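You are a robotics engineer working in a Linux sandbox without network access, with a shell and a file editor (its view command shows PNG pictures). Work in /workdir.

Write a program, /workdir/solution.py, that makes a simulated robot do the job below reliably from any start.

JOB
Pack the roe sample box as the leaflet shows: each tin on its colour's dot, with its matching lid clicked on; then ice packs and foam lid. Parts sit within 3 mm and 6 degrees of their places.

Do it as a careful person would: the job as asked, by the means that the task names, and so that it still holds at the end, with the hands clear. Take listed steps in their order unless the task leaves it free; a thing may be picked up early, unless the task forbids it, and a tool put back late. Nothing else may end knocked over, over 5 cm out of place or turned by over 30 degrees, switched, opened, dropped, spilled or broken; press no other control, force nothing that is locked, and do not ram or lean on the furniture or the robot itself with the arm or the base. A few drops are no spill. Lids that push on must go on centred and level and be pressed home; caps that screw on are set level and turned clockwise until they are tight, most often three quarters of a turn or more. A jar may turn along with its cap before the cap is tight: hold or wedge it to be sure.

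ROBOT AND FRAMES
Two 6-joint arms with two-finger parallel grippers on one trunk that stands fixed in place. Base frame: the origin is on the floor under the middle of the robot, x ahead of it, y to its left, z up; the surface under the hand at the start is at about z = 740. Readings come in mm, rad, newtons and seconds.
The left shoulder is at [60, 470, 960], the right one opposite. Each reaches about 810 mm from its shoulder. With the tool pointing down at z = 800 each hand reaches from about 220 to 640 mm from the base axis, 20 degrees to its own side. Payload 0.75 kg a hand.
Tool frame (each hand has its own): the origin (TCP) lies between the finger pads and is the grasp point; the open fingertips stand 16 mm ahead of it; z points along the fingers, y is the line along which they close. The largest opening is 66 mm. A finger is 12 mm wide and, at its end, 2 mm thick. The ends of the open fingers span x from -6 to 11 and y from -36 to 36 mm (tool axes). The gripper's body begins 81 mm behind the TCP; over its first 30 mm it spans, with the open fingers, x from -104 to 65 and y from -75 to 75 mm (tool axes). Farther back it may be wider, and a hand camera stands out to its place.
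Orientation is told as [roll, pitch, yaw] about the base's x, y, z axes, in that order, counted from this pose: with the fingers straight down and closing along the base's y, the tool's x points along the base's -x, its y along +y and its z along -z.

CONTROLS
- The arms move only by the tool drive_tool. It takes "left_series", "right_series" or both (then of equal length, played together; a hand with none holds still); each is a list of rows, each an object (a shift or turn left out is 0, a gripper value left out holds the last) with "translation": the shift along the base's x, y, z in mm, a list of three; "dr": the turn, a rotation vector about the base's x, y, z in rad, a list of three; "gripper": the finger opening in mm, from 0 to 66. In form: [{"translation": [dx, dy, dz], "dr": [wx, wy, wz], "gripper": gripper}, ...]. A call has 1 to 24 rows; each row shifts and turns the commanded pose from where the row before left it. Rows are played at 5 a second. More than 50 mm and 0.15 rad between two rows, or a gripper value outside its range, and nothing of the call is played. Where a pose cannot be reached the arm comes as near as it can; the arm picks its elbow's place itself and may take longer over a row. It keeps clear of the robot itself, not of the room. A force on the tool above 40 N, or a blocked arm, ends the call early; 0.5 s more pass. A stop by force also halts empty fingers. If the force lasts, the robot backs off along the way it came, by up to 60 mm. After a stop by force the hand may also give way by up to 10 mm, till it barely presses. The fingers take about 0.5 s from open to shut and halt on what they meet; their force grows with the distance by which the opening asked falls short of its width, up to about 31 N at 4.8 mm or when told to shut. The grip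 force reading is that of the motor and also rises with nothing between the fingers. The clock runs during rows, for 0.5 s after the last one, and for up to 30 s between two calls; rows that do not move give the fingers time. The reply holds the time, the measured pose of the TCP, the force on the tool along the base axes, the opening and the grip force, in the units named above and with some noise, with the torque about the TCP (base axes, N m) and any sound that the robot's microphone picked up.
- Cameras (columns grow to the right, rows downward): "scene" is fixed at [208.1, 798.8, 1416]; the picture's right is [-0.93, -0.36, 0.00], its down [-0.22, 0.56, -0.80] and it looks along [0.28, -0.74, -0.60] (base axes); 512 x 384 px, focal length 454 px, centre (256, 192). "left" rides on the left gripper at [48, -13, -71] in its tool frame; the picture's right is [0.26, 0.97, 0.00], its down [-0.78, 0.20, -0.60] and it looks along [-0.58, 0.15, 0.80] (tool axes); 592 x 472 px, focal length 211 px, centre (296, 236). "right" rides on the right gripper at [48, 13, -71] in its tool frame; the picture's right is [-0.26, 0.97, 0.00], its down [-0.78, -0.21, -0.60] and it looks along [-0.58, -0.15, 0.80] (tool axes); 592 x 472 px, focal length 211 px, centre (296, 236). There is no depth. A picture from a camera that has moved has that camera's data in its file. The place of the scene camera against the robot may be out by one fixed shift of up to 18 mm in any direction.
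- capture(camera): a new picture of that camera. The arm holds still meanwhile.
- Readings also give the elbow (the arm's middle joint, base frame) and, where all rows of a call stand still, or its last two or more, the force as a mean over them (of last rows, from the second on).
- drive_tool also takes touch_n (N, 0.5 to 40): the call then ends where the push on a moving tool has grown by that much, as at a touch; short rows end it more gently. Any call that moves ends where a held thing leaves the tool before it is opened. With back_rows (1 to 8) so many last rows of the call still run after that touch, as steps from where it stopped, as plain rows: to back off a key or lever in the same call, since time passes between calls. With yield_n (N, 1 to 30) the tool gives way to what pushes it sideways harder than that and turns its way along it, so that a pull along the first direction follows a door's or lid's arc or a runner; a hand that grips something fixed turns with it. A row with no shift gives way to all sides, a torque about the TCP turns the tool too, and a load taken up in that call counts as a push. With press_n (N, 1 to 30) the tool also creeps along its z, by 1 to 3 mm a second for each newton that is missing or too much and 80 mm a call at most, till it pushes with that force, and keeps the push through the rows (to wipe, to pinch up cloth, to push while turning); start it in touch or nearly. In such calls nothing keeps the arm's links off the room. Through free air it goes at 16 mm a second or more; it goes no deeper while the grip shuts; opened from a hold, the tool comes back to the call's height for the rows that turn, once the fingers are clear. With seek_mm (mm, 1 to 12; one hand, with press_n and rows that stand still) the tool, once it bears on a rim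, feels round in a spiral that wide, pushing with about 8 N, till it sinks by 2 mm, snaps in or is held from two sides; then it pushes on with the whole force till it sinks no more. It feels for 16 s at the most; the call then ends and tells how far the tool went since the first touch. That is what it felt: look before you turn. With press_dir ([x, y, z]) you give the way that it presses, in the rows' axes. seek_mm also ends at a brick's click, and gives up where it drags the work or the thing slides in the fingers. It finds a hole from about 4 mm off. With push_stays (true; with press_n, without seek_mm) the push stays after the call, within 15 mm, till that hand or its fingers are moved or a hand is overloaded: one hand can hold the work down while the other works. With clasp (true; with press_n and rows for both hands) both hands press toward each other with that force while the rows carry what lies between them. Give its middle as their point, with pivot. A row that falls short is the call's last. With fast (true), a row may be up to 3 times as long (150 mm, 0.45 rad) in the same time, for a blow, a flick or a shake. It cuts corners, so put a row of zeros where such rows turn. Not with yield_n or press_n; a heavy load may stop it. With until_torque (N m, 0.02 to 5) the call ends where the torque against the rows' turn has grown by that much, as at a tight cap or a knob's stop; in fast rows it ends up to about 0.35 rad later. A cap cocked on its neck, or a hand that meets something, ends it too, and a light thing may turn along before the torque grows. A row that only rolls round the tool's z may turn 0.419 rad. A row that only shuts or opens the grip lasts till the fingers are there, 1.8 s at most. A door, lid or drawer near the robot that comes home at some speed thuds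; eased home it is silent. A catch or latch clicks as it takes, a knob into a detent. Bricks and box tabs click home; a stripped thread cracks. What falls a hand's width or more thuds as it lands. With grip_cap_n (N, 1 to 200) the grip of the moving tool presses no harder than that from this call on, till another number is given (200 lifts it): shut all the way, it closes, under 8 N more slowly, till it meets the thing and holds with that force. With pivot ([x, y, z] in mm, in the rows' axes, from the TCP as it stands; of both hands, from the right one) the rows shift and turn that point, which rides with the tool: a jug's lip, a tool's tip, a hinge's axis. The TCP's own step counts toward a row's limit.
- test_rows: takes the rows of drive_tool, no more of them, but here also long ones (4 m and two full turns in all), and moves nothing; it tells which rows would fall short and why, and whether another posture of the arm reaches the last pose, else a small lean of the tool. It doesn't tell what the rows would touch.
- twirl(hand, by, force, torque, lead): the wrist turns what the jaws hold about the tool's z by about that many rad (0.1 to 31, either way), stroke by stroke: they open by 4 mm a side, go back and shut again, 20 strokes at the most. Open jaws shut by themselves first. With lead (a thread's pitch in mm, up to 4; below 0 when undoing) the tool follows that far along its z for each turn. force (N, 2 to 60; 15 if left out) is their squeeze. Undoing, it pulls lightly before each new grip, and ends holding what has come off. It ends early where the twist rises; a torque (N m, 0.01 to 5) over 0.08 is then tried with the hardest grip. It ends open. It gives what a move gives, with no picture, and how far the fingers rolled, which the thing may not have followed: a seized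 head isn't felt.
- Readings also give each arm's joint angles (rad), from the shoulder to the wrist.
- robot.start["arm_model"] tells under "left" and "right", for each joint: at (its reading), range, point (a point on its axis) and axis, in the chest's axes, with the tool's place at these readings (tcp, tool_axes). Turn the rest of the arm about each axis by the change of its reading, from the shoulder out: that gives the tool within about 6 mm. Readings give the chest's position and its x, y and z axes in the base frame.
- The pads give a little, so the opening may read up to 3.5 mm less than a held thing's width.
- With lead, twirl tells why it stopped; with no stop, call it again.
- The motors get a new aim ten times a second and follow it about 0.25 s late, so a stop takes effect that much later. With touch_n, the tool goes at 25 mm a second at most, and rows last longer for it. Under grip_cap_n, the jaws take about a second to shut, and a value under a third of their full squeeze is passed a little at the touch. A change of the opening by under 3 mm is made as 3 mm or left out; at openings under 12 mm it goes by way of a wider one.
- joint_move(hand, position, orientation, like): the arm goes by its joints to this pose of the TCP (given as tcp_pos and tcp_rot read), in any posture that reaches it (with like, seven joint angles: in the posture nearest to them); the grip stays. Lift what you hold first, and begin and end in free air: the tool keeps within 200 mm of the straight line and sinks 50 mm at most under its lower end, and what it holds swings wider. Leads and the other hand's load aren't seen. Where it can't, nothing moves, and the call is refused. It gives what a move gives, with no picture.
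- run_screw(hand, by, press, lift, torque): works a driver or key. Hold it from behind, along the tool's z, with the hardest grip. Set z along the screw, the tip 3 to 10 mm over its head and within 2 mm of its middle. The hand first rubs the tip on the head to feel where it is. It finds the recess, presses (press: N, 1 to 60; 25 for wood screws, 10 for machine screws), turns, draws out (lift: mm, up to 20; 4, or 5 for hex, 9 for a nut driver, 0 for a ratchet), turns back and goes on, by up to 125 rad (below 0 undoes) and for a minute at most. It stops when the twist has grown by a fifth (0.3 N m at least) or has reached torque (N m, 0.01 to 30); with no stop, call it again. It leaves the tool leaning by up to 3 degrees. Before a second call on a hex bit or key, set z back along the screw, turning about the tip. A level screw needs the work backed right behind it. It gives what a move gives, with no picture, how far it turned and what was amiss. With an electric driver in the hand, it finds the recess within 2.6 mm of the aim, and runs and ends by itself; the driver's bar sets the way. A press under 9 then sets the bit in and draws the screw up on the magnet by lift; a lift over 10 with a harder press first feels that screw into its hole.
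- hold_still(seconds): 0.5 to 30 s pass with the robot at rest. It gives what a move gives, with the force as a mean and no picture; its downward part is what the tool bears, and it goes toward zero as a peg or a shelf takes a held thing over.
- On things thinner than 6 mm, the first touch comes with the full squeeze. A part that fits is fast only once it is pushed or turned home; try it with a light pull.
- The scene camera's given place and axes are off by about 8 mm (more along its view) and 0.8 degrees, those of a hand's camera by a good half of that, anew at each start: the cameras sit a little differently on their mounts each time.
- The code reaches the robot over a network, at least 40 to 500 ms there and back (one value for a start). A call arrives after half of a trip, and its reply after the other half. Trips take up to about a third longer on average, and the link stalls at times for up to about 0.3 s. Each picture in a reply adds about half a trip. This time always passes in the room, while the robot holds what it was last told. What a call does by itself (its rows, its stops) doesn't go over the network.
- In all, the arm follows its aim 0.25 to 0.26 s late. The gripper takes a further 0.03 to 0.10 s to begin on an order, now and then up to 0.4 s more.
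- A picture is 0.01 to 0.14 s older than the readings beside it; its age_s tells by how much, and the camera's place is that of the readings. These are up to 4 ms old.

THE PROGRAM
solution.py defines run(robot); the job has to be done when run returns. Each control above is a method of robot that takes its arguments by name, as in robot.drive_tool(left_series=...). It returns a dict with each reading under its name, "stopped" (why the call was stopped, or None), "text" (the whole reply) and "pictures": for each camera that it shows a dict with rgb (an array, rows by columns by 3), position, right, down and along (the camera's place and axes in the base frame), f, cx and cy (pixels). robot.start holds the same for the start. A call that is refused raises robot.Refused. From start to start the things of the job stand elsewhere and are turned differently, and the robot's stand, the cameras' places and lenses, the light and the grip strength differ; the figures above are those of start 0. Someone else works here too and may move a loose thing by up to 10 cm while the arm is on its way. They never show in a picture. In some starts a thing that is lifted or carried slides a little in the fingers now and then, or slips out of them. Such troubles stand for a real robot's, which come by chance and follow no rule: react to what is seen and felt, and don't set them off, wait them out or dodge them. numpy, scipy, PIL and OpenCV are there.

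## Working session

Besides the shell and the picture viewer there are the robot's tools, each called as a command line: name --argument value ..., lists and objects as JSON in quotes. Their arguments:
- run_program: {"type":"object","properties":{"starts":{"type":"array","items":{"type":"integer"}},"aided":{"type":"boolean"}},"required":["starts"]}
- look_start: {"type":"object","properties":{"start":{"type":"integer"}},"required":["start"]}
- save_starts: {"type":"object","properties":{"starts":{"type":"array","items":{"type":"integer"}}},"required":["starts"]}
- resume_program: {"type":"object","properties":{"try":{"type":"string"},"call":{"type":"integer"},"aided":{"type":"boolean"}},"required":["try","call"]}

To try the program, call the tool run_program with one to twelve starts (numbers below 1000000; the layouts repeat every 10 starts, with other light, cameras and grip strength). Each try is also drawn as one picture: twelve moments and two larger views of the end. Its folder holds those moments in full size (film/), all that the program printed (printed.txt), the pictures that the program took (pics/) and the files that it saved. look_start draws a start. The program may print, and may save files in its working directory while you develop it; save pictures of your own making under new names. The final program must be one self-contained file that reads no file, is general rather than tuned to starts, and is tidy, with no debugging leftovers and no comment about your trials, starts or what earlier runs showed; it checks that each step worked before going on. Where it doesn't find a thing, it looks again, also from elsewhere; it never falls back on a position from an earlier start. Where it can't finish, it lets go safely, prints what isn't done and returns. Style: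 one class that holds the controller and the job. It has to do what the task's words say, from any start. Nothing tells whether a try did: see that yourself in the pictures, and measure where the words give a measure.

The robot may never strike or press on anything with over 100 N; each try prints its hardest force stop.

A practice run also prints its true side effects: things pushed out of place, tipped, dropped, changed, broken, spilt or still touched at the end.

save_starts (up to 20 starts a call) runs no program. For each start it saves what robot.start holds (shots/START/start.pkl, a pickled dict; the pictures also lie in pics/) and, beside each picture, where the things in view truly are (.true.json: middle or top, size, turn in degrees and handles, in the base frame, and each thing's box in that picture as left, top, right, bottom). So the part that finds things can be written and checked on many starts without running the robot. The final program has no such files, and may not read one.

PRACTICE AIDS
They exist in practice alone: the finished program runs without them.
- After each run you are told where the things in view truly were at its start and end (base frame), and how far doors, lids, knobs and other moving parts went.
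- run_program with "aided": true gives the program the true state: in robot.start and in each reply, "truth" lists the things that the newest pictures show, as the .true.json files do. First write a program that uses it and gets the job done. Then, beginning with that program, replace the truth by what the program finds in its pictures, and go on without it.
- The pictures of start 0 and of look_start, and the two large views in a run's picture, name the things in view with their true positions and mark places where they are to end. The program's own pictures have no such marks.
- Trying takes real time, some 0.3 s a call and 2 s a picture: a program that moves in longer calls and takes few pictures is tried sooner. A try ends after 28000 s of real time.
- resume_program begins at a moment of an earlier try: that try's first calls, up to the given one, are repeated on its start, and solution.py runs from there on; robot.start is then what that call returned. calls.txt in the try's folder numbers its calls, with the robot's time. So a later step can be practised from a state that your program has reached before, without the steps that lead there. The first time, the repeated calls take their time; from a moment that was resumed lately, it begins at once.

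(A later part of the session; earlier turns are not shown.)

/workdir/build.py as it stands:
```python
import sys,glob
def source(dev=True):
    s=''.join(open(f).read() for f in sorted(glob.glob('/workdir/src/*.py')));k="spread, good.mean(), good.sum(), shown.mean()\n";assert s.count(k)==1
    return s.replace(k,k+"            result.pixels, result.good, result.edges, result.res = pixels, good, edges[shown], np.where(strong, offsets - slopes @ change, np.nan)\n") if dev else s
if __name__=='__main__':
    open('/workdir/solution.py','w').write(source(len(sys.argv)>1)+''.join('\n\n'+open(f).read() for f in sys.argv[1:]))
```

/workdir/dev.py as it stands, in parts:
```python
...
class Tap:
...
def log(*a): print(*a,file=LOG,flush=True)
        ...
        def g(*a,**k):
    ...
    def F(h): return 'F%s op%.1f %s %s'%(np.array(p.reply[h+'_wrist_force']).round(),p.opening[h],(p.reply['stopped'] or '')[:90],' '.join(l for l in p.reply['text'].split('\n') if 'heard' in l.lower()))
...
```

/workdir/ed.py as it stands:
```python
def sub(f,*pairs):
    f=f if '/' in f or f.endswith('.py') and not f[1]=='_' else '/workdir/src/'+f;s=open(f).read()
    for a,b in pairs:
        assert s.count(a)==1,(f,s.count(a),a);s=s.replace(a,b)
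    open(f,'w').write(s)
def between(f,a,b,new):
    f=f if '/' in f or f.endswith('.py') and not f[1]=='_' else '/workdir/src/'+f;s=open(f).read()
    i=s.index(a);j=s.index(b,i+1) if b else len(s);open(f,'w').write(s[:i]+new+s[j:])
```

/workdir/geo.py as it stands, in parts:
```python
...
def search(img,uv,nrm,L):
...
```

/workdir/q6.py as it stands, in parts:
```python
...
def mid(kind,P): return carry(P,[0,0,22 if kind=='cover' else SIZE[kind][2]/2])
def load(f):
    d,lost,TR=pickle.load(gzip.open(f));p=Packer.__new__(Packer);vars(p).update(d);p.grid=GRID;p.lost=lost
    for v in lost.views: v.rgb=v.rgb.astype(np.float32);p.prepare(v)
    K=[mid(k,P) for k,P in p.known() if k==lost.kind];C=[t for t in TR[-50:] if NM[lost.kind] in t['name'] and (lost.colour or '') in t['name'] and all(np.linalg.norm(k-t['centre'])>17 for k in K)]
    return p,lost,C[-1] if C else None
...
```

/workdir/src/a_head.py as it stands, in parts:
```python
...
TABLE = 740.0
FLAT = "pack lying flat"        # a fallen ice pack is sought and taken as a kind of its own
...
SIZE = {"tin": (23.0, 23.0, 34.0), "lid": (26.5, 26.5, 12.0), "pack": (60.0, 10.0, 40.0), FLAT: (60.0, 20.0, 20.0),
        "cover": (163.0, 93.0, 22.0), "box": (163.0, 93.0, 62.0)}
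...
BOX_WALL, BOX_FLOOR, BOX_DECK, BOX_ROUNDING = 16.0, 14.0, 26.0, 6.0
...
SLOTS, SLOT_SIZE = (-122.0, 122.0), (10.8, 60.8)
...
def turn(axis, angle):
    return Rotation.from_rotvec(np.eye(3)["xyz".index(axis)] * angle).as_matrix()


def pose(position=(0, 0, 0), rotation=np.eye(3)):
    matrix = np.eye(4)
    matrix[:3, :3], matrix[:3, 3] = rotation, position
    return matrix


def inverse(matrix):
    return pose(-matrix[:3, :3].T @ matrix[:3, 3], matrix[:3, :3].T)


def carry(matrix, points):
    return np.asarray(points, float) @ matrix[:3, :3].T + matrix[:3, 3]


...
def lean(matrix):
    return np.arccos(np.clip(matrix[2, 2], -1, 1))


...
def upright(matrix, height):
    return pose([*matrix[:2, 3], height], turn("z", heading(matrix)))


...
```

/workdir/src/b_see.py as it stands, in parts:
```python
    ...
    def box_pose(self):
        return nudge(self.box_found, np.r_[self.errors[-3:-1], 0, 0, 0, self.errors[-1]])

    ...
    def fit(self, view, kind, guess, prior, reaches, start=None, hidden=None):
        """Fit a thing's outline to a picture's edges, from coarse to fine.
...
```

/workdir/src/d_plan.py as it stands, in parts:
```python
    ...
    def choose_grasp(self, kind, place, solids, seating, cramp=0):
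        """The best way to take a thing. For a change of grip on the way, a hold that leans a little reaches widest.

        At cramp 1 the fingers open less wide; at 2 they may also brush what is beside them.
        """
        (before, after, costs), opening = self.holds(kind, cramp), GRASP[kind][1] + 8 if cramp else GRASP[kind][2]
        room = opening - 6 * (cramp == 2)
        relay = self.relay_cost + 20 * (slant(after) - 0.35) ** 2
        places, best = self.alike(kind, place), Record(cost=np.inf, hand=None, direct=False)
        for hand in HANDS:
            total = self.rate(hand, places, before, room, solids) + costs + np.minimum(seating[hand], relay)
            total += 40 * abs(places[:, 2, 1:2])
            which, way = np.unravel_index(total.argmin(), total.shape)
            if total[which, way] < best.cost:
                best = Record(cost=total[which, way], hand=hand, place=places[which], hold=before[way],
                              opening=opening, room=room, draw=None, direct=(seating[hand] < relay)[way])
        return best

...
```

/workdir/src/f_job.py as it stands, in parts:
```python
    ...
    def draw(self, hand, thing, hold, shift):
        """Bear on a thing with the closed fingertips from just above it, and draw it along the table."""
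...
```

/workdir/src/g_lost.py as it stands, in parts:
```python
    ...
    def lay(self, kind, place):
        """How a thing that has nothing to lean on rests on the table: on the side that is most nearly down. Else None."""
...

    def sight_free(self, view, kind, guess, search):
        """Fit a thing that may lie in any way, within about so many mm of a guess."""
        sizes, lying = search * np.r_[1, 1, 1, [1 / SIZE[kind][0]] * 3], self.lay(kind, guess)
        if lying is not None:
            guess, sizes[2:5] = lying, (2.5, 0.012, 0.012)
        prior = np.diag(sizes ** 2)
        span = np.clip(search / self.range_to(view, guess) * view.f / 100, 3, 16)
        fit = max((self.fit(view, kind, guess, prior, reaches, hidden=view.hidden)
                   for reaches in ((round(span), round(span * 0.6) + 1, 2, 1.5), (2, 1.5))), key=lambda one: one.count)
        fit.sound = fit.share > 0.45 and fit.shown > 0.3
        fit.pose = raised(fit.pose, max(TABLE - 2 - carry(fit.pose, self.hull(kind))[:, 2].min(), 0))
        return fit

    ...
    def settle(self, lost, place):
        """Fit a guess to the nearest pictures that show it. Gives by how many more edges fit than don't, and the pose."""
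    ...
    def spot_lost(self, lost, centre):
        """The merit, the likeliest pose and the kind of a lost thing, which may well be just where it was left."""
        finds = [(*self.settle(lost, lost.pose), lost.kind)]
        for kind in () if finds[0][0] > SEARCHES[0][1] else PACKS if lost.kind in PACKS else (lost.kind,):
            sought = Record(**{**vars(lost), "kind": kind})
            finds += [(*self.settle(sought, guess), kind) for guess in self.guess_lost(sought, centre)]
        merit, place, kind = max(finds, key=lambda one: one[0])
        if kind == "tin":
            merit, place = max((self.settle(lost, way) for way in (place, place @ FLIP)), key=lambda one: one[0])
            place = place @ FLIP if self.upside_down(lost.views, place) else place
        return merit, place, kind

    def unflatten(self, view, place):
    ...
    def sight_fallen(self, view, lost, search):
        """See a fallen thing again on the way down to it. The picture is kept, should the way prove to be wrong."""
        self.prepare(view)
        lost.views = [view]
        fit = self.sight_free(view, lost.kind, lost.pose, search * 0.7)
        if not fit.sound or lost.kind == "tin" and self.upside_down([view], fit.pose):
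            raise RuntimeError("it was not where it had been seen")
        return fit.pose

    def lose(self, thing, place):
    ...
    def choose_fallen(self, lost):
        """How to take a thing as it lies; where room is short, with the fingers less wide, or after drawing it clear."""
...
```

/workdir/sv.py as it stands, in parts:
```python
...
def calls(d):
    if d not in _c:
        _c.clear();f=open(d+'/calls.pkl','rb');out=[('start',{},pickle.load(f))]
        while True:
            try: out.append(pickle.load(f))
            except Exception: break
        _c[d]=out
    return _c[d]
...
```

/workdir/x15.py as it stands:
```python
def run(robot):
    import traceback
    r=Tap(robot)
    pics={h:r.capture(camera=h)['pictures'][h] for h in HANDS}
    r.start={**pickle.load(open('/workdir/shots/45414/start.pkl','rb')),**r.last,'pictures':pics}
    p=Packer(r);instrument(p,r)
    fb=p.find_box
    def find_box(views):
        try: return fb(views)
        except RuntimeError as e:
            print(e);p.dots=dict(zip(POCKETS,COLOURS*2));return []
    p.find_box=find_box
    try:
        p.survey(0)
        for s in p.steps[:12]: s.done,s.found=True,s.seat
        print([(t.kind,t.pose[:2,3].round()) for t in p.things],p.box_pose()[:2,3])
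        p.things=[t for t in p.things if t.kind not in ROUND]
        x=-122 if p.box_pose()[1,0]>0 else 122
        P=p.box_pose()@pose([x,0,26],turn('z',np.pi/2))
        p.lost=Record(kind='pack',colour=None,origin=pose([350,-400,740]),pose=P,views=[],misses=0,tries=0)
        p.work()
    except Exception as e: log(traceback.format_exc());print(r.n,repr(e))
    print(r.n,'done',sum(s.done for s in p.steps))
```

resume_program --try "053_start45414" --call 666 --aided true

```text
start 45414: the program ran to its end; ended at 984 s after 3 calls; force stops 0; side effects: none; picture: runs/056_start45414/film.png
truly, at the start (base frame, mm): orange roe tin middle [379.0, 84.0, 757.0], turned -77.0 degrees; orange roe tin middle [514.0, -76.0, 757.0], turned -81.0 degrees; black roe tin middle [590.0, 115.0, 757.0], turned -47.0 degrees; black roe tin middle [647.0, -255.0, 757.0], turned -20.0 degrees; yellow roe tin middle [281.0, 15.0, 757.0], turned 66.0 degrees; yellow roe tin middle [512.0, 206.0, 757.0], turned -132.0 degrees; small ice pack middle [337.0, -241.0, 760.0], turned -93.0 degrees; small ice pack middle [324.0, -401.0, 760.0], turned 39.0 degrees; foam box lid middle [386.0, -681.0, 762.0], turned -80.0 degrees; orange tin lid middle [360.0, 231.0, 746.0], turned 153.0 degrees; orange tin lid middle [276.0, -226.0, 746.0], turned -164.0 degrees; black tin lid middle [575.0, 18.0, 746.0], turned 25.0 degrees; black tin lid middle [291.0, -112.0, 746.0], turned 61.0 degrees; yellow tin lid middle [243.0, 112.0, 746.0], turned -52.0 degrees; yellow tin lid middle [383.0, -19.0, 746.0], turned 120.0 degrees; foam sample box middle [495.0, -300.0, 771.0], turned -90.0 degrees
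truly, at the end (base frame, mm): orange roe tin middle [461.0, -231.0, 771.0], turned -125.0 degrees; small ice pack middle [337.0, -241.0, 760.0], turned -93.0 degrees; small ice pack middle [486.0, -423.0, 776.0], turned 3.0 degrees; foam box lid middle [386.0, -681.0, 762.0], turned -80.0 degrees; orange tin lid middle [531.0, -231.0, 784.0], turned 79.0 degrees; orange tin lid middle [461.0, -231.0, 784.0], turned -149.0 degrees; black tin lid middle [531.0, -301.0, 784.0], turned -34.0 degrees; black tin lid middle [461.0, -301.0, 784.0], turned 32.0 degrees; yellow tin lid middle [461.0, -371.0, 784.0], turned -34.0 degrees; yellow tin lid middle [532.0, -372.0, 785.0], turned 76.0 degrees; foam sample box middle [496.0, -302.0, 771.0], turned -90.0 degrees
3 RuntimeError('the right arm did not get there')
3 done 0
```

```bash
cd /workdir; cat runs/056_start45414/log.txt | cut -c1-200; cat runs/056_start45414/calls.txt | tail -5; python3 - <<'E'
import pickle
f=open('/workdir/runs/056_start45414/calls.pkl','rb');s=pickle.load(f);print(list(s.keys()));print(s['text'][:900])
while True:
    try: n,k,r=pickle.load(f)
    except EOFError: break
    print(n,{a:(len(b) if hasattr(b,'__len__') else b) for a,b in k.items()},r.get('right_tcp_pos'),r.get('right_tcp_rot'),r.get('right_joint angles'),r['stopped'])
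E
```

```text
2 survey (0,)
3 survey RAISED RuntimeError('the right arm did not get there')
Traceback (most recent call last):
  File "solution.py", line 2026, in run
    p.survey(0)
    ~~~~~~~~^^^
  File "solution.py", line 1943, in g
    try: o=f(*a,**k)
           ~^^^^^^^^
  File "solution.py", line 1279, in survey
    mine = self.sweep(hand, shift)
  File "solution.py", line 1235, in sweep
    self.travel(hand, pointing([*tip[:2], TABLE + 215], bearing + inward * twist * (-1 if shift else 1), 0))
    ~~~~~~~~~~~^^^^^^^^^^^^^^^^^^^^^^^^^^^^^^^^^^^^^^^^^^^^^^^^^^^^^^^^^^^^^^^^^^^^^^^^^^^^^^^^^^^^^^^^^^^^^
  File "solution.py", line 939, in travel
    self.park(other)
    ~~~~~~~~~^^^^^^^
  File "solution.py", line 971, in park
    self.cross(hand, pointing([*(self.shoulder[hand][:2] + [290, 0]), TABLE + 240], 0, 0))
    ~~~~~~~~~~^^^^^^^^^^^^^^^^^^^^^^^^^^^^^^^^^^^^^^^^^^^^^^^^^^^^^^^^^^^^^^^^^^^^^^^^^^^^
  File "solution.py", line 1943, in g
    try: o=f(*a,**k)
           ~^^^^^^^^
  File "solution.py", line 957, in cross
    raise RuntimeError(f"the {hand} arm did not get there")
RuntimeError: the right arm did not get there

665 976.1 s capture
666 981.2 s drive_tool
667 981.3 s capture
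668 981.5 s capture
669 984.0 s drive_tool
['stopped', 'text', 'time', 'left_tcp_pos', 'left_tcp_rot', 'left_wrist_force', 'left_ft_torque', 'left_opening', 'left_grip_force', 'left_joint angles', 'left_elbow', 'right_tcp_pos', 'right_tcp_rot', 'right_wrist_force', 'right_ft_torque', 'right_opening', 'right_grip_force', 'right_joint angles', 'right_elbow', "right joints allow a turn about the tool's z of", 'chest position', 'chest axes', 'truth', 'pictures', 'arm_model']
time: 981.2
left_tcp_pos: [349.8, 467.7, 1012.4]
left_tcp_rot: [-0.061, 0.012, -0.072]
left_wrist_force: [0.3, 0.5, -0.8]
left_ft_torque: [0.02, 0.0, -0.03]
left_opening: 65.7
left_grip_force: 0.1
left_joint angles: [-0.033, -0.202, 0.0, 1.955, 0.059, 1.408, -0.115]
left_elbow: [58.1, 469.9, 1265.9]
right_tcp_pos: [356.3, -470.6, 1005.0]
right_tcp_rot: [-0.04, 0.007, -0.028]
right_wrist_force: [10.8, 1.1, 1.8]
right_ft_torque: [-0.04, -0.26, 0.07]
right_opening: 65.7
right_grip_force: 0.1
right_joint angles: [0.024, -0.182, 0.0, 1.958, -0.04, 1.374, 0.059]
right_elbow: [63.9, -469.9, 1266.1]
right joints allow a turn about the tool's z of: [2.967, -2.967]
chest position: [0.1, 0.1, 959.8]
chest axes: [[1.0, 0.0, 0.0], [0.0, 1.0, 0.0], [0.0, 0.0, 1.0]]
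capture {'camera': 4} None None None None
capture {'camera': 5} None None None None
drive_tool {'right_series': 9} [279.5, -592.9, 993.1] [-0.026, -0.012, -0.035] [-0.496, -0.342, 0.0, 2.149, -0.019, 1.314, -0.456] None
```

```bash
cd /workdir && sed -i "s/^    r.start={\*\*pickle.*/    r.start={**robot.start,'pictures':pics}/" x15.py && python3 build.py dev.py x15.py
```

```text
(no output)
```

resume_program --try "053_start45414" --call 666 --aided true

```text
start 45414: the program ran to its end; ended at 2236 s after 587 calls; force stops 0; side effects: none; picture: runs/057_start45414/film.png
truly, at the start (base frame, mm): orange roe tin middle [379.0, 84.0, 757.0], turned -77.0 degrees; orange roe tin middle [514.0, -76.0, 757.0], turned -81.0 degrees; black roe tin middle [590.0, 115.0, 757.0], turned -47.0 degrees; black roe tin middle [647.0, -255.0, 757.0], turned -20.0 degrees; yellow roe tin middle [281.0, 15.0, 757.0], turned 66.0 degrees; yellow roe tin middle [512.0, 206.0, 757.0], turned -132.0 degrees; small ice pack middle [337.0, -241.0, 760.0], turned -93.0 degrees; small ice pack middle [324.0, -401.0, 760.0], turned 39.0 degrees; foam box lid middle [386.0, -681.0, 762.0], turned -80.0 degrees; orange tin lid middle [360.0, 231.0, 746.0], turned 153.0 degrees; orange tin lid middle [276.0, -226.0, 746.0], turned -164.0 degrees; black tin lid middle [575.0, 18.0, 746.0], turned 25.0 degrees; black tin lid middle [291.0, -112.0, 746.0], turned 61.0 degrees; yellow tin lid middle [243.0, 112.0, 746.0], turned -52.0 degrees; yellow tin lid middle [383.0, -19.0, 746.0], turned 120.0 degrees; foam sample box middle [495.0, -300.0, 771.0], turned -90.0 degrees
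truly, at the end (base frame, mm): orange roe tin middle [460.0, -231.0, 771.0], turned -126.0 degrees; black roe tin middle [460.0, -301.0, 771.0], turned -121.0 degrees; yellow roe tin middle [531.0, -371.0, 771.0], turned 37.0 degrees; yellow roe tin middle [461.0, -371.0, 771.0], turned 153.0 degrees; small ice pack middle [337.0, -241.0, 760.0], turned -93.0 degrees; small ice pack middle [479.0, -419.0, 776.0], turned 0.0 degrees; foam box lid middle [386.0, -681.0, 762.0], turned -80.0 degrees; orange tin lid middle [531.0, -231.0, 784.0], turned 78.0 degrees; orange tin lid middle [460.0, -231.0, 784.0], turned -149.0 degrees; black tin lid middle [530.0, -301.0, 784.0], turned -34.0 degrees; black tin lid middle [460.0, -301.0, 784.0], turned 32.0 degrees; yellow tin lid middle [461.0, -371.0, 784.0], turned -34.0 degrees; yellow tin lid middle [531.0, -371.0, 785.0], turned 77.0 degrees; foam sample box middle [496.0, -302.0, 771.0], turned -90.0 degrees
the dots could not be read
[('pack', array([ 341., -243.])), ('cover', array([ 797., -249.]))] [ 498.69 -306.79]
Trying again at step 13: the fingers did not get onto it
Trying again at step 13: it was not where it had been seen
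Trying again at step 13: the fingers did not get onto it
Trying again at step 13: something is in the way
Trying again at step 13: something is in the way
Trying again at step 13: something is in the way
Trying again at step 13: something is in the way
Trying again at step 13: something is in the way
Not packed: ice pack, ice pack, foam lid (something is in the way)
587 done 12
```

```bash
cd /workdir && grep -v "learn\|detour" runs/057_start45414/log.txt | cut -c1-190 | head -90
```

```text
2 survey (0,)
81 look_round [ 496.28 -428.77  766.  ]
91 spot_lost ('pack', None, 4)
91   spot_lost pack lying flat merit 246 at [ 489. -428.  771.] inbox [121.  -7.  31.] lean 1 true ([486.0, -423.0, 776.0], 90)
91 approach right hold 15 op 0 cost 13.9
94   sight_fallen 0.71/77 [ 2.3 -1.5 -1.8 -4.6 -0.9  0.3]
96   sight_fallen 0.79/84 [ 0.4 -0.9 -0.2 -1.2 -0.2  0.1]
99   sight_fallen 0.65/44 [-0.2 -0.8  1.  -3.1  0.9 -0.6]
99 draw ('right', array([-0.52, 11.99,  0.25]), array([-0.3 , -0.15, -0.94]))
106   lower False [ 0.2 -0.3  3.9  3.6 -2.7  1.4] F[ 4.  4. 18.] op0.0  
106 draw RAISED RuntimeError('the fingers did not get onto it')
106 recover RuntimeError('the fingers did not get onto it')
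106 look_round [ 491.55 -430.86  760.16]
107   cross miss [ 9.  6. 18. -1. -3.  0.]
115 spot_lost ('pack lying flat', None, 4)
115   spot_lost pack lying flat merit 200 at [ 491. -430.  768.] inbox [123.  -6.  28.] lean 3 true ([487.0, -427.0, 776.0], 90)
115 approach right hold 30 op 0 cost 387.5
118 approach RAISED RuntimeError('it was not where it had been seen')
118 recover RuntimeError('it was not where it had been seen')
118 look_round [ 490.47 -430.22  757.57]
126 spot_lost ('pack lying flat', None, 5)
126   spot_lost pack merit 67 at [ 491. -420.  771.] inbox [114.  -6.  31.] lean 12 true ([487.0, -427.0, 776.0], 90)
126 look_round [ 494.9  -420.89  751.76]
134 spot_lost ('pack', None, 9)
134   spot_lost pack merit 77 at [ 491. -420.  770.] inbox [114.  -6.  30.] lean 12 true ([487.0, -427.0, 776.0], 90)
198   scour [ 332.5 -282.5  740. ]
198 look_round [ 332.5 -282.5  740. ]
206 spot_lost ('pack', None, 13)
206   spot_lost pack lying flat merit 109 at [ 490. -431.  774.] inbox [124.  -6.  34.] lean 22 true ([487.0, -427.0, 776.0], 90)
206 look_round [ 491.9  -434.29  764.27]
215 spot_lost ('pack lying flat', None, 17)
215   spot_lost pack lying flat merit 119 at [ 491. -429.  769.] inbox [122.  -5.  29.] lean 2 true ([487.0, -427.0, 776.0], 90)
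215 approach right hold 13 op 0 cost 15.9
218   sight_fallen 0.57/54 [ 1.5 -1.3  1.1 -0.1 -4.4  0.7]
220   sight_fallen 0.78/84 [-0.3 -1.8  1.1 -5.8  3.6 -0.4]
223   sight_fallen 0.84/56 [ 0.  -3.3 -3.3 -1.1  0.7 -0.1]
223 draw ('right', array([-0.18, 10.  , -0.23]), array([-0.29, -0.12, -0.95]))
230   lower False [ 1.5 -0.2  5.8  1.2 -3.2 -0. ] F[ 7.  1. 18.] op0.0  
230 draw RAISED RuntimeError('the fingers did not get onto it')
230 recover RuntimeError('the fingers did not get onto it')
230 look_round [ 492.46 -435.72  758.2 ]
231   cross miss [13. -4. 20. -2. -2. -0.]
239 spot_lost ('pack lying flat', None, 4)
239   spot_lost pack lying flat merit 237 at [ 484. -427.  767.] inbox [121. -13.  27.] lean 5 true ([480.0, -423.0, 776.0], 90)
239 approach right hold 14 op 0 cost 17.6
242   sight_fallen 0.63/54 [-1.7  1.9  8.7 -3.7 -1.5  0.5]
244   sight_fallen 0.76/57 [-0.6  0.4  0.6 -0.4  0.   0.3]
247   sight_fallen 0.83/40 [-0.4  0.3 -1.1  0.1  2.5 -0.6]
247 draw ('right', array([-0.24, 15.94,  1.38]), array([-0.23, -0.07, -0.97]))
250   lower True [-0.6 -0.5 -1.4 -0.1 -2.1  0.8] F[-11.  -1.   6.] op0.0  
253 look_round [ 480.84 -407.71  767.05]
262 spot_lost ('pack lying flat', None, 4)
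262   spot_lost pack lying flat merit 209 at [ 490. -418.  771.] inbox [112.  -7.  31.] lean 6 true ([485.0, -415.0, 776.0], 90)
262 approach right hold 18 op 0 cost 18.0
265   sight_fallen 0.92/78 [ 0.9  2.8  4.   5.4 -1.9  0.8]
267   sight_fallen 0.92/67 [-1.   0.6  0.5 -0.2  0.1  0.2]
270   sight_fallen 0.81/46 [ 0.8 -0.   0.4 -0.1 -0.2 -0.1]
270 draw ('right', array([ -0.45, -17.92,   1.6 ]), array([-0.3 ,  0.08, -0.95]))
275   lower True [-0.8 -0.  -1.5  0.4  0.5  0.6] F[6. 1. 3.] op0.0  
278 look_round [ 489.5  -433.65  767.3 ]
287 spot_lost ('pack lying flat', None, 4)
287   spot_lost pack lying flat merit 179 at [ 490. -431.  770.] inbox [124.  -6.  30.] lean 1 true ([486.0, -428.0, 776.0], 90)
287 approach right hold 17 op 0 cost 15.5
290   sight_fallen 0.95/72 [ 3.   1.2  4.2  0.9  0.4 -0. ]
292   sight_fallen 0.90/72 [ 0.   0.   0.1 -0.6  0.2  0.1]
295   sight_fallen 0.89/40 [-0.4 -0.1 -0.5  0.2 -0.3  0.2]
295 draw ('right', array([ 0.18, 12.  , -0.23]), array([-0.25, -0.16, -0.95]))
297   lower True [-2.1 -0.2  0.2 -0.1  0.7  0.1] F[-11.  -1.   6.] op0.0  
300 look_round [ 493.23 -417.83  763.69]
309 spot_lost ('pack lying flat', None, 4)
309   spot_lost pack lying flat merit 160 at [ 493. -423.  770.] inbox [116.  -3.  30.] lean 4 true ([489.0, -420.0, 776.0], 90)
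309 approach right hold 18 op 0 cost 17.6
312   sight_fallen 0.84/76 [ 1.3  1.5  4.8  2.6 -1.2  0.6]
314   sight_fallen 0.94/74 [-0.7  0.8  0.5  0.7  0.1 -0. ]
317   sight_fallen 0.92/49 [-0.2  0.3  0.3  0.9 -0.8  0.1]
317 draw ('right', array([ -0.22, -11.97,   0.78]), array([-0.3 ,  0.07, -0.95]))
319   lower True [-1.8 -1.  -1.7 -0.9  1.5 -0.3] F[-8. -0.  4.] op0.0  
322 look_round [ 492.7  -433.22  766.69]
331 spot_lost ('pack lying flat', None, 4)
331   spot_lost pack lying flat merit 179 at [ 494. -430.  772.] inbox [123.  -2.  32.] lean 4 true ([490.0, -428.0, 776.0], 90)
331 approach right hold 21 op 0 cost 15.3
334   sight_fallen 0.95/80 [ 2.9 -0.1  2.1 -2.8 -1.6  0.4]
336   sight_fallen 0.90/76 [ 0.8  0.1 -0.1 -0.1 -0.3  0.2]
339   sight_fallen 0.80/37 [-0.  -0.1  0.4  0.1 -1.9  0.8]
339 draw ('right', array([ 0.36, 17.97,  1.02]), array([-0.31, -0.23, -0.92]))
341   lower True [-0.5  0.1  1.4 -0.2  2.1 -0.9] F[2. 0. 4.] op0.0  
344 look_round [ 497.99 -411.67  765.69]
353 spot_lost ('pack lying flat', None, 4)
353   spot_lost pack lying flat merit 159 at [ 495. -418.  771.] inbox [112.  -1.  31.] lean 7 true ([491.0, -416.0, 776.0], 90)
353 look_round [ 494.33 -418.84  760.97]
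```

```bash
cd /workdir && grep -v "learn\|detour\|look_round\|spot_lost (" runs/057_start45414/log.txt | cut -c1-170 | tail -42; ls runs/057_start45414/lost*
```

```text
463   sight_fallen 0.80/57 [ 0.4  0.2  0.  -0.  -0.9  0.3]
463 draw ('right', array([ -0.41, -15.92,   1.51]), array([-0.25,  0.09, -0.96]))
466   lower True [ 1.3 -0.7 -1.1 -0.2  1.6 -0.4] F[-11.  -1.   2.] op0.0  
478   spot_lost pack lying flat merit 197 at [ 496. -431.  770.] inbox [124.  -0.  30.] lean 3 true ([492.0, -428.0, 776.0], 90)
478 approach right hold 22 op 0 cost 384.5
481   sight_fallen 0.81/61 [ 1.5 -3.1  4.1 -0.7  0.1  0.3]
483   sight_fallen 0.79/62 [-0.5  0.1 -0.2 -0.6  0.3 -0.3]
486   sight_fallen 0.78/52 [-0.5 -0.6  0.2  0.7 -0.4  0.2]
486 draw ('right', array([-19.89,  -2.1 ,  -0.04]), array([-0.25, -0.35, -0.9 ]))
490   lower True [ 1.  -0.2  1.1 -0.3 -0.4  0. ] F[3. 2. 7.] op0.0  
502   spot_lost pack lying flat merit 209 at [ 481. -429.  770.] inbox [122. -15.  30.] lean 3 true ([478.0, -429.0, 776.0], 90)
502 approach right hold 21 op 0 cost 15.3
505   sight_fallen 0.89/85 [ 4.5 -1.5  4.8 -0.8 -1.7  0.7]
507   sight_fallen 0.94/68 [ 0.3  0.3 -0.1  0.  -0.4  0.1]
510   sight_fallen 0.74/39 [ 0.2  0.4  0.2 -0.1  0.2 -0.1]
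510 draw ('right', array([ 0.44, 13.99,  0.14]), array([-0.28, -0.19, -0.94]))
514   lower True [ 1.7 -0.  -0.2  0.2 -0.  -0.1] F[2. 1. 6.] op0.0  
526   spot_lost pack lying flat merit 157 at [ 483. -421.  771.] inbox [115. -14.  31.] lean 3 true ([479.0, -419.0, 776.0], 90)
526 approach right hold 10 op 48 cost 15.1
529   sight_fallen 0.88/98 [ 1.2 -0.4  3.3  1.6 -2.9  0.5]
531   sight_fallen 0.90/81 [ 3.3 -1.7 -4.5 -2.   0.  -0.1]
534   sight_fallen 0.89/73 [ 1.9 -1.1 -1.3 -0.2  0.2 -0. ]
534 approach RAISED RuntimeError('something is in the way')
534 recover RuntimeError('something is in the way')
543   spot_lost pack lying flat merit 178 at [ 483. -423.  771.] inbox [117. -13.  31.] lean 4 true ([479.0, -419.0, 776.0], 90)
543 approach right hold 12 op 48 cost 16.4
546   sight_fallen 0.62/69 [ 0.4  0.3  0.8  2.7  2.  -0.8]
546 approach RAISED RuntimeError('something is in the way')
546 recover RuntimeError('something is in the way')
554   spot_lost pack lying flat merit 150 at [ 483. -423.  774.] inbox [116. -13.  34.] lean 0 true ([479.0, -419.0, 776.0], 90)
554 approach right hold 17 op 48 cost 13.0
557   sight_fallen 0.77/86 [ 0.2 -0.3 -1.   0.9  1.5 -0.5]
557 approach RAISED RuntimeError('something is in the way')
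557 recover RuntimeError('something is in the way')
565   spot_lost pack lying flat merit 142 at [ 483. -423.  774.] inbox [116. -14.  34.] lean 1 true ([479.0, -419.0, 776.0], 90)
573   spot_lost pack lying flat merit 160 at [ 483. -423.  774.] inbox [117. -14.  34.] lean 2 true ([479.0, -419.0, 776.0], 90)
573 approach right hold 12 op 48 cost 14.4
576   sight_fallen 0.68/76 [ 0.2 -1.5 -2.  -4.  -3.3 -0. ]
578   sight_fallen 0.85/94 [ 4.5 -0.4 -2.1 -1.1  3.9 -0.4]
578 approach RAISED RuntimeError('something is in the way')
578 recover RuntimeError('something is in the way')
586   spot_lost pack lying flat merit 176 at [ 483. -424.  769.] inbox [118. -13.  29.] lean 3 true ([479.0, -419.0, 776.0], 90)
runs/057_start45414/lost_115.pkl.gz
runs/057_start45414/lost_126.pkl.gz
runs/057_start45414/lost_134.pkl.gz
runs/057_start45414/lost_206.pkl.gz
runs/057_start45414/lost_215.pkl.gz
runs/057_start45414/lost_239.pkl.gz
runs/057_start45414/lost_262.pkl.gz
runs/057_start45414/lost_287.pkl.gz
runs/057_start45414/lost_309.pkl.gz
runs/057_start45414/lost_331.pkl.gz
runs/057_start45414/lost_353.pkl.gz
runs/057_start45414/lost_361.pkl.gz
runs/057_start45414/lost_433.pkl.gz
runs/057_start45414/lost_442.pkl.gz
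runs/057_start45414/lost_455.pkl.gz
runs/057_start45414/lost_478.pkl.gz
runs/057_start45414/lost_502.pkl.gz
runs/057_start45414/lost_526.pkl.gz
runs/057_start45414/lost_543.pkl.gz
runs/057_start45414/lost_554.pkl.gz
runs/057_start45414/lost_565.pkl.gz
runs/057_start45414/lost_573.pkl.gz
runs/057_start45414/lost_586.pkl.gz
runs/057_start45414/lost_91.pkl.gz
```

```bash
cd /workdir && cat > /tmp/e.py <<'E'
from ed import sub
sub('g_lost.py',
('''    def sight_free(self, view, kind, guess, search):
        """Fit a thing that may lie in any way, within about so many mm of a guess."""
        sizes, lying = search * np.r_[1, 1, 1, [1 / SIZE[kind][0]] * 3], self.lay(kind, guess)
        if lying is not None:
            guess, sizes[2:5] = lying, (2.5, 0.012, 0.012)
''','''    def on_deck(self, kind, place):
        """Whether a pose is that of an ice pack that lies flat over a slot. Only its top shows there."""
        x, y, z = carry(inverse(self.box_pose()), place[:3, 3])
        return kind == FLAT and lean(place) < 0.2 and abs(abs(x) - SLOTS[1]) < 15 and abs(y) < 25 and abs(z - BOX_DECK) < 12

    def sight_free(self, view, kind, guess, search):
        """Fit a thing that may lie in any way, within about so many mm of a guess."""
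        sizes, lying, part = search * np.r_[1, 1, 1, [1 / SIZE[kind][0]] * 3], self.lay(kind, guess), kind
        if self.on_deck(kind, guess):
            guess, sizes[2:5], part = upright(guess, TABLE + BOX_DECK), (1.0, 0.012, 0.012), kind + " top"
        elif lying is not None:
            guess, sizes[2:5] = lying, (2.5, 0.012, 0.012)
'''),
("fit = max((self.fit(view, kind, guess, prior, reaches, hidden=view.hidden)","fit = max((self.fit(view, part, guess, prior, reaches, hidden=view.hidden)"))
sub('d_plan.py',("opening=opening, room=room, draw=None","opening=opening, room=opening - 6 * cramp, draw=None"))
E
PYTHONPATH=/workdir:$PYTHONPATH python3 /tmp/e.py; export OMP_NUM_THREADS=1; python3 build.py dev.py x15.py; cat > /tmp/fl3.py <<'E'
from q6 import *
from multiprocessing import Pool
def one(n):
    p,lost,T=load('runs/057_start45414/lost_%d.pkl.gz'%n);t=time.time()
    me,P=p.settle(Record(**{**vars(lost),'kind':FLAT}),lost.pose if lost.kind==FLAT else p.box_pose()@pose([122,0,26],turn('z',np.pi/2)))
    lost.kind,lost.pose=FLAT,P;g=p.choose_fallen(lost);c=carry(inverse(p.box_pose()),mid(FLAT,P))
    return '%d merit %.0f est %s true x %.0f y %.0f lean %.1f'%(n,me,c.round(1),-302-T['centre'][1],T['centre'][0]-496,np.degrees(lean(P))),'inf' if np.isinf(g.cost) else (g.hand,round(g.cost),g.opening,g.room,None if g.draw is None else (g.draw@p.box_pose()[:3,:3]).round().tolist()),'%.0fs'%(time.time()-t)
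for r in Pool(2).imap(one,(91,115,126,239,262,287,309,353,478,502,526,543,565,586)): print(*r)
E
PYTHONPATH=/workdir:$PYTHONPATH python3 /tmp/fl3.py
```

```text
91 merit 16 est [117.8  -8.2  34.7] true x 121 y -10 lean 0.1 ('right', 11, 48.0, 36.0, None) 0s
115 merit 41 est [125.3  -7.6  34.6] true x 125 y -9 lean 0.2 ('right', 12, 0, 0, [-16.0, -1.0, 0.0]) 2s
126 merit 39 est [125.9  -6.5  36.4] true x 125 y -9 lean 0.0 ('right', 12, 0, 0, [-16.0, -0.0, 0.0]) 2s
239 merit -58 est [128.4  -4.4  36. ] true x 121 y -16 lean 0.1 ('right', 12, 0, 0, [-20.0, -1.0, 0.0]) 2s
262 merit -106 est [101.4 -15.8  37.1] true x 113 y -11 lean 1.1 ('right', 12, 48.0, 42.0, None) 0s
287 merit 88 est [123.3  -6.9  35.7] true x 126 y -10 lean 0.1 ('right', 12, 0, 0, [-14.0, -0.0, -0.0]) 2s
309 merit 92 est [115.7  -4.7  35.1] true x 118 y -7 lean 0.2 ('right', 11, 48.0, 42.0, None) 0s
353 merit 78 est [110.7  -5.5  35.6] true x 114 y -5 lean 0.1 ('right', 12, 48.0, 42.0, None) 0s
478 merit 56 est [127.2  -2.7  35.9] true x 126 y -4 lean 0.2 ('right', 12, 0, 0, [-18.0, -0.0, 0.0]) 2s
502 merit 72 est [124.1 -18.3  35.4] true x 127 y -18 lean 0.2 ('right', 13, 0, 0, [-14.0, 0.0, -0.0]) 2s
526 merit 75 est [120.6 -14.3  36.1] true x 117 y -17 lean 0.0 ('right', 12, 0, 0, [-12.0, -0.0, 0.0]) 2s
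543 merit 64 est [114.4 -13.5  35.5] true x 117 y -17 lean 0.2 ('right', 12, 48.0, 42.0, None) 0s
565 merit 49 est [116.5 -13.5  33.9] true x 117 y -17 lean 0.3 ('right', 13, 48.0, 42.0, None) 0s
586 merit 99 est [114.2 -14.8  36.8] true x 117 y -17 lean 0.4 ('right', 12, 48.0, 42.0, None) 0s
```

```bash
cd /workdir && cat > /tmp/e.py <<'E'
from ed import sub
sub('g_lost.py',
('''    def on_deck(self, kind, place):
        """Whether a pose is that of an ice pack that lies flat over a slot. Only its top shows there."""
        x, y, z = carry(inverse(self.box_pose()), place[:3, 3])
        return kind == FLAT and lean(place) < 0.2 and abs(abs(x) - SLOTS[1]) < 15 and abs(y) < 25 and abs(z - BOX_DECK) < 12
''','''    def bed(self, kind, place):
        """A measured pose, made level if it is that of an ice pack that lies flat over a slot, where little of it shows."""
        top = place @ pose([0, 0, SIZE[kind][2]])
        x, y, z = carry(inverse(self.box_pose()), place[:3, 3])
        if kind == FLAT and lean(place) < 0.2 and abs(abs(x) - SLOTS[1]) < 15 and abs(y) < 25 and abs(z - BOX_DECK) < 12:
            return upright(top, TABLE + BOX_DECK)
        return place
'''),
('''        sizes, lying, part = search * np.r_[1, 1, 1, [1 / SIZE[kind][0]] * 3], self.lay(kind, guess), kind
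        if self.on_deck(kind, guess):
            guess, sizes[2:5], part = upright(guess, TABLE + BOX_DECK), (1.0, 0.012, 0.012), kind + " top"
        elif lying is not None:
''','''        sizes, lying = search * np.r_[1, 1, 1, [1 / SIZE[kind][0]] * 3], self.lay(kind, guess)
        if lying is not None:
'''),
("self.fit(view, part, guess","self.fit(view, kind, guess"),
("        return merit, place, kind\n","        return merit, self.bed(kind, place), kind\n"),
("""            raise RuntimeError("it was not where it had been seen")
        return fit.pose
""","""            raise RuntimeError("it was not where it had been seen")
        return self.bed(lost.kind, fit.pose)
"""))
E
PYTHONPATH=/workdir:$PYTHONPATH python3 /tmp/e.py; export OMP_NUM_THREADS=1; sed -i 's/^        p.work()/        globals()["PATIENCE"]=9;p.steps=p.steps[:12]+[s for s in p.steps[12:14] if s.seat[0,3]==x];p.work()/' x15.py; python3 build.py dev.py x15.py; sed -i 's/^    lost.kind,lost.pose=FLAT,P;/    P=p.bed(FLAT,P);lost.kind,lost.pose=FLAT,P;/; s/lost.pose if lost.kind==FLAT/p.bed(FLAT,lost.pose) if lost.kind==FLAT/' /tmp/fl3.py; PYTHONPATH=/workdir:$PYTHONPATH python3 /tmp/fl3.py
```

```text
91 merit 240 est [121.3  -6.9  36. ] true x 121 y -10 lean 0.0 ('right', 13, 0, 0, [-10.0, -1.0, 0.0]) 2s
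115 merit 206 est [122.5  -5.8  36. ] true x 125 y -9 lean 0.0 ('right', 12, 0, 0, [-12.0, -0.0, 0.0]) 2s
126 merit 0 est [122.2  -5.   36. ] true x 125 y -9 lean 0.0 ('right', 12, 0, 0, [-12.0, -0.0, 0.0]) 2s
239 merit 167 est [121.7 -13.6  36. ] true x 121 y -16 lean 0.0 ('right', 12, 0, 0, [-12.0, -0.0, 0.0]) 2s
262 merit -106 est [101.4 -15.8  37.1] true x 113 y -11 lean 1.1 ('right', 12, 48.0, 42.0, None) 0s
287 merit 113 est [123.8  -5.2  36. ] true x 126 y -10 lean 0.0 ('right', 12, 0, 0, [-14.0, 0.0, 0.0]) 2s
309 merit 158 est [115.9  -3.2  36. ] true x 118 y -7 lean 0.0 ('right', 11, 48.0, 42.0, None) 0s
353 merit 90 est [110.8  -1.1  36. ] true x 114 y -5 lean 0.0 ('right', 12, 48.0, 42.0, None) 0s
478 merit 150 est [124.   -0.5  36. ] true x 126 y -4 lean 0.0 ('right', 12, 0, 0, [-16.0, -0.0, 0.0]) 2s
502 merit 43 est [127.3 -10.3  36. ] true x 127 y -18 lean 0.0 ('right', 13, 0, 0, [-18.0, -0.0, 0.0]) 2s
526 merit 151 est [114.6 -13.1  36. ] true x 117 y -17 lean 0.0 ('right', 12, 48.0, 42.0, None) 0s
543 merit 87 est [116.1 -14.7  36. ] true x 117 y -17 lean 0.0 ('right', 12, 48.0, 42.0, None) 0s
565 merit 119 est [115.9 -13.4  36. ] true x 117 y -17 lean 0.0 ('right', 12, 48.0, 42.0, None) 0s
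586 merit 188 est [116.8 -10.   36. ] true x 117 y -17 lean 0.0 ('right', 13, 48.0, 42.0, None) 0s
```

resume_program --try "053_start45414" --call 666 --aided true

```text
start 45414: the program ran to its end; ended at 1394 s after 220 calls; force stops 1, the hardest at 40 N; side effects: none; picture: runs/058_start45414/film.png
truly, at the start (base frame, mm): orange roe tin middle [379.0, 84.0, 757.0], turned -77.0 degrees; orange roe tin middle [514.0, -76.0, 757.0], turned -81.0 degrees; black roe tin middle [590.0, 115.0, 757.0], turned -47.0 degrees; black roe tin middle [647.0, -255.0, 757.0], turned -20.0 degrees; yellow roe tin middle [281.0, 15.0, 757.0], turned 66.0 degrees; yellow roe tin middle [512.0, 206.0, 757.0], turned -132.0 degrees; small ice pack middle [337.0, -241.0, 760.0], turned -93.0 degrees; small ice pack middle [324.0, -401.0, 760.0], turned 39.0 degrees; foam box lid middle [386.0, -681.0, 762.0], turned -80.0 degrees; orange tin lid middle [360.0, 231.0, 746.0], turned 153.0 degrees; orange tin lid middle [276.0, -226.0, 746.0], turned -164.0 degrees; black tin lid middle [575.0, 18.0, 746.0], turned 25.0 degrees; black tin lid middle [291.0, -112.0, 746.0], turned 61.0 degrees; yellow tin lid middle [243.0, 112.0, 746.0], turned -52.0 degrees; yellow tin lid middle [383.0, -19.0, 746.0], turned 120.0 degrees; foam sample box middle [495.0, -300.0, 771.0], turned -90.0 degrees
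truly, at the end (base frame, mm): orange roe tin middle [528.0, -232.0, 771.0], turned -107.0 degrees; orange roe tin middle [458.0, -232.0, 771.0], turned -125.0 degrees; black roe tin middle [458.0, -302.0, 771.0], turned -121.0 degrees; black roe tin middle [528.0, -302.0, 771.0], turned -4.0 degrees; yellow roe tin middle [528.0, -372.0, 771.0], turned 37.0 degrees; yellow roe tin middle [458.0, -371.0, 771.0], turned 153.0 degrees; small ice pack middle [337.0, -241.0, 760.0], turned -93.0 degrees; small ice pack middle [492.0, -424.0, 774.0], turned 0.0 degrees; foam box lid middle [386.0, -681.0, 762.0], turned -80.0 degrees; orange tin lid middle [528.0, -232.0, 784.0], turned 79.0 degrees; orange tin lid middle [458.0, -232.0, 784.0], turned -148.0 degrees; black tin lid middle [528.0, -302.0, 784.0], turned -34.0 degrees; black tin lid middle [458.0, -302.0, 784.0], turned 32.0 degrees; yellow tin lid middle [458.0, -371.0, 784.0], turned -33.0 degrees; yellow tin lid middle [528.0, -371.0, 785.0], turned 77.0 degrees; foam sample box middle [493.0, -302.0, 771.0], turned -90.0 degrees
the dots could not be read
[('pack', array([ 336., -239.])), ('cover', array([ 381., -686.]))] [ 495.63 -298.61]
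220 done 13
```

```bash
cd /workdir && grep -v "learn\|detour\|look_round\|spot_lost (" runs/058_start45414/log.txt | cut -c1-170 | head -70
```

```text
2 survey (0,)
91   spot_lost pack lying flat merit 241 at [ 488. -420.  776.] inbox [122.  -8.  36.] lean 0 true ([486.0, -423.0, 776.0], 90)
91 approach right hold 18 op 0 cost 13.3
94   sight_fallen 0.95/91 [2.1 2.9 0.  0.  0.  0. ]
96   sight_fallen 0.80/71 [-0.6  0.1  0.   0.   0.   0.1]
99   sight_fallen 0.85/50 [ 0.1 -0.5  0.   0.   0.   0.8]
99 draw ('right', array([-0.65,  9.98,  0.  ]), array([-0.25, -0.17, -0.95]))
101   lower True [-2.6  0.2 -1.4  0.2  0.7 -0.4] F[-10.  -2.   5.] op0.0  
113   spot_lost pack lying flat merit 200 at [ 492. -413.  776.] inbox [115.  -4.  36.] lean 0 true ([488.0, -419.0, 776.0], 90)
113 approach right hold 17 op 48 cost 10.8
116   sight_fallen 0.63/71 [-1.  -0.9  0.   0.   0.   0.6]
118   sight_fallen 0.79/89 [-0.1  0.2  0.   0.   0.   0.1]
121   sight_fallen 0.49/55 [-1.  -0.7  0.   0.   0.  -0.4]
125   lower True [ 0.7  0.4  1.2 -0.3 -0.4  0.3] F[-2. -1. 10.] op47.2  
126 set_down 
126   choose_spot [ 305. -395.]
131   sink [-0.1  0.8  0.   0.   0.1  0.5] F[1. 2. 4.] op39.3  
132   sink [-0.1  0.7  0.2  0.1  0.2  0.3] F[2. 1. 4.] op39.3  
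133   sink [ 0.4 -0.3  2.7  0.   0.1  0.5] F[-3.  2. 16.] op39.3  
134   sink [ 1.2  0.1  3.  -0.1 -0.2  0. ] F[-6.  1. 32.] op39.3  
135   play F[ 3.  0. -6.] op39.3 stopped in row 2 (right hand): the force on the tool passed its limit at 40 N (the reading 
135   sink [ 1.2  0.   5.  -0.1 -0.4  0.1] F[ 3.  0. -6.] op39.3 stopped in row 2 (right hand): the force on the tool passed its limit at 40 N (the reading 
138 lose ('pack lying flat', array([ 304., -396.,  734.]))
147   spot_lost pack lying flat merit 184 at [ 306. -399.  748.] inbox [  99. -190.    8.] lean 0 true ([304.0, -402.0, 750.0], 90)
147 approach right hold 35 op 62 cost 1.5
152   sight_fallen 0.91/80 [-4.1 -1.9 -0.   0.  -0.3  0.1]
154   sight_fallen 0.90/79 [ 0.8 -0.1 -0.   0.   0.   0. ]
157   sight_fallen 0.93/82 [ 0.3  0.2 -0.1 -0.1  0.1  0. ]
160   lower True [ 1.4 -0.6  0.4  0.4  0.3 -0. ] F[-2.  0.  5.] op61.9  
161 set_down 
161   choose_spot [ 280. -165.]
168   sink [ 0.7 -1.4 -1.  -0.2  0.3 -0.3] F[-10.  -6.   4.] op39.3  
169   sink [ 0.9 -1.   3.4 -0.3  0.2 -0.4] F[-7. -6.  8.] op39.3  
172 lose ('pack', array([ 281., -165.,  802.]))
182   spot_lost pack merit 228 at [ 286. -182.  799.] inbox [-117. -210.   59.] lean 90 true ([287.0, -188.0, 800.0], 90)
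182 approach right hold 25 op 44 cost 5.9
186   sight_fallen 0.62/69 [-5.3 -1.  -1.  -0.4 -0.1  3.3]
188   sight_fallen 0.55/62 [ 0.2 -0.6  1.5  0.1  0.3  0.5]
191   sight_fallen 0.50/56 [ 0.4  0.3  0.3 -0.4 -0.4 -0.4]
193   lower True [-0.8  0.4  1.2  0.3  0.4  0.4] F[-5. -2.  6.] op44.1  
194 insert pack [122.   0.] right
198   align True box 0.97/56 cont 0.67/94 held 0.56/40 rel(rad,tan,z) [10.  11.9 61. ] lean 0.8 yaw -0.2 inhand [11.6  0.8 42.8] est-true [-1.2 -0.8 -0. ]
200   align True box 0.98/44 cont 0.75/100 held 0.52/41 rel(rad,tan,z) [ 9.5 10.  41.6] lean 0.4 yaw -0.1 inhand [11.8  1.  42.2] est-true [-1.4 -0.8  0.6]
201   sink [-0.3 -1.7  0.3  0.2  0.2 -0.2] F[2. 1. 4.] op19.5  
202   sink [-0.3  0.  -0.   0.   0.2 -0. ] F[3. 0. 5.] op19.5  
203   sink [ 0.   1.4  0.1  0.1  0.2 -0. ] F[2. 1. 4.] op19.5  
204   align True box 0.56/18 cont 0.82/93 held 0.59/42 rel(rad,tan,z) [ 4.1  4.  23.3] lean 0.2 yaw 0.3 inhand [11.5  0.8 42.7] est-true [-0.8 -1.5  0.3]
205   sink [-0.8 -0.1 -1.3 -0.1 -0.2  0.2] F[3. 0. 3.] op19.5  
206   sink [-0.6  0.1  0.2 -0.2  0.   0.2] F[-1.  0.  3.] op19.5  
207   sink [ 0.9 -1.1  0.1 -0.1 -0.2  0.1] F[2. 2. 4.] op19.5  
208   align True box 0.73/22 cont 0.83/79 held 0.56/40 rel(rad,tan,z) [ 0.7 -0.9 13.9] lean 0.4 yaw -0.2 inhand [11.9  0.9 42.6] est-true [-1.7 -1.8  0.9]
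209   sink [ 1.8 -1.2  3.9  0.1 -0.3 -0.3] F[1. 0. 7.] op19.3  
210   sink [ 0.8  0.1  0.4  0.2 -0.4 -0.3] F[1. 0. 9.] op19.3  
211   sink [ 2.9 -0.   5.3  0.2 -1.2  0.1] F[-3. -0. 19.] op19.1  
212   sink [ 1.9 -0.   5.2  0.3 -1.7  0.1] F[-9. -1. 25.] op19.1  
213   sink [ 2.7  0.3  5.   0.2 -2.3  0. ] F[-16.  -2.  32.] op19.1  
213   enter_seat True lean 2.3
214   align True box 0.42/14 cont 0.74/63 held 0.71/57 rel(rad,tan,z) [11.  -1.6  4.6] lean 6.4 yaw 0.3 inhand [ 9.3  0.1 44.4] est-true [ 1.6 -1.4 -0.4]
216   align True box 0.63/19 cont 0.70/64 held 0.80/55 rel(rad,tan,z) [-3.9 -0.5 -0.2] lean 0.6 yaw 0.1 inhand [12.6  0.2 42.4] est-true [-3.3 -2.  -0.2]
216   insert True
219   sight_seated box 0.66/25 top 1.00/51 [ 0.9 -0.6 -0.9 -0.4 -0.6 -0.3] est-true [ 0.4 -0.9 -0.9]
```

```bash
cd /workdir && python3 - <<'E'
import glob,re,numpy as np
free=[];deep={};sd=[]
for f in glob.glob('runs/04[4-9]*/log.txt')+glob.glob('runs/05[01]*/log.txt'):
    mode=None;k=0;seq=[]
    for l in open(f):
        w=l.split()
        if len(w)<2: continue
        if w[1]=='insert' and w[2] not in('True','False','RAISED'): mode=w[2];k=0;seq=[]
        if w[1]=='set_down': mode='sd';k=0
        if w[1]=='sink':
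            m=re.search(r'sink \[(.*?)\] F\[(.*?)\]',l);d=[float(x) for x in m.group(1).split()];F=[float(x) for x in m.group(2).split()];k+=1
            if mode=='sd': sd.append((k,d[2],F[2]))
            elif k<=5: free.append(F[2])
            elif k>6: seq.append((d[2],F[2]))
        if w[1]=='enter_seat':
            if any(F>18 for _,F in seq[:-1]): print(f[5:18],mode,seq,w[2])
free=np.array(free);print(len(free),np.percentile(free,[50,99,99.9,100]))
sd=np.array(sd)
for k in range(1,6): s=sd[sd[:,0]==k];print(k,len(s),np.percentile(s[:,2],[50,90,100]) if len(s) else '')
E
```

```text
048_start85/l tin [(7.0, 12.0), (6.0, 20.0), (1.4, 3.0)] True
048_start87/l tin [(7.3, 12.0), (6.8, 19.0), (2.1, 2.0)] True
2600 [4. 5. 6. 6.]
1 202 [4. 5. 8.]
2 202 [ 7.  9. 14.]
3 195 [12. 16. 26.]
4 0 
5 0 
```

```bash
cd /workdir && python3 - <<'E'
import glob,re,numpy as np
for f in glob.glob('runs/04[4-9]*/log.txt')+glob.glob('runs/05[01]*/log.txt'):
    mode=None;k=0;seq=[]
    for l in open(f):
        w=l.split()
        if len(w)<2: continue
        if w[1]=='insert' and w[2] not in('True','False','RAISED'): mode=w[2];k=0;seq=[]
        if w[1]=='set_down': mode='sd';k=0
        if w[1]=='sink':
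            m=re.search(r'sink \[(.*?)\] F\[(.*?)\]',l);d=[float(x) for x in m.group(1).split()];F=[float(x) for x in m.group(2).split()];k+=1
            if mode!='sd' and k>6: seq.append((d[2],F[2]))
        if w[1]=='enter_seat':
            if any(F>14 for _,F in seq[:-1]): print(f[5:18],mode,seq,w[2])
E
```

```text
044_start79/l tin [(6.3, 11.0), (5.5, 16.0), (2.6, 4.0)] True
049_start92/l tin [(6.9, 10.0), (6.2, 15.0), (1.5, 2.0)] True
048_start91/l tin [(7.8, 10.0), (7.0, 18.0), (1.8, 2.0)] True
044_start80/l tin [(7.4, 8.0), (6.7, 12.0), (7.3, 8.0), (7.6, 15.0), (8.0, 18.0)] False
044_start75/l tin [(6.0, 9.0), (5.6, 16.0), (1.1, 3.0)] True
048_start85/l tin [(7.0, 12.0), (6.0, 20.0), (1.4, 3.0)] True
048_start85/l tin [(5.6, 10.0), (5.9, 16.0), (0.6, 2.0)] True
048_start87/l tin [(7.3, 12.0), (6.8, 19.0), (2.1, 2.0)] True
048_start90/l tin [(7.9, 13.0), (7.0, 17.0), (6.7, 6.0), (6.4, 12.0), (4.9, 16.0)] False
051_start92/l tin [(7.3, 8.0), (7.2, 10.0), (8.0, 7.0), (7.7, 15.0), (7.9, 20.0)] False
051_start92/l tin [(6.9, 9.0), (5.8, 15.0), (1.0, 4.0)] True
```

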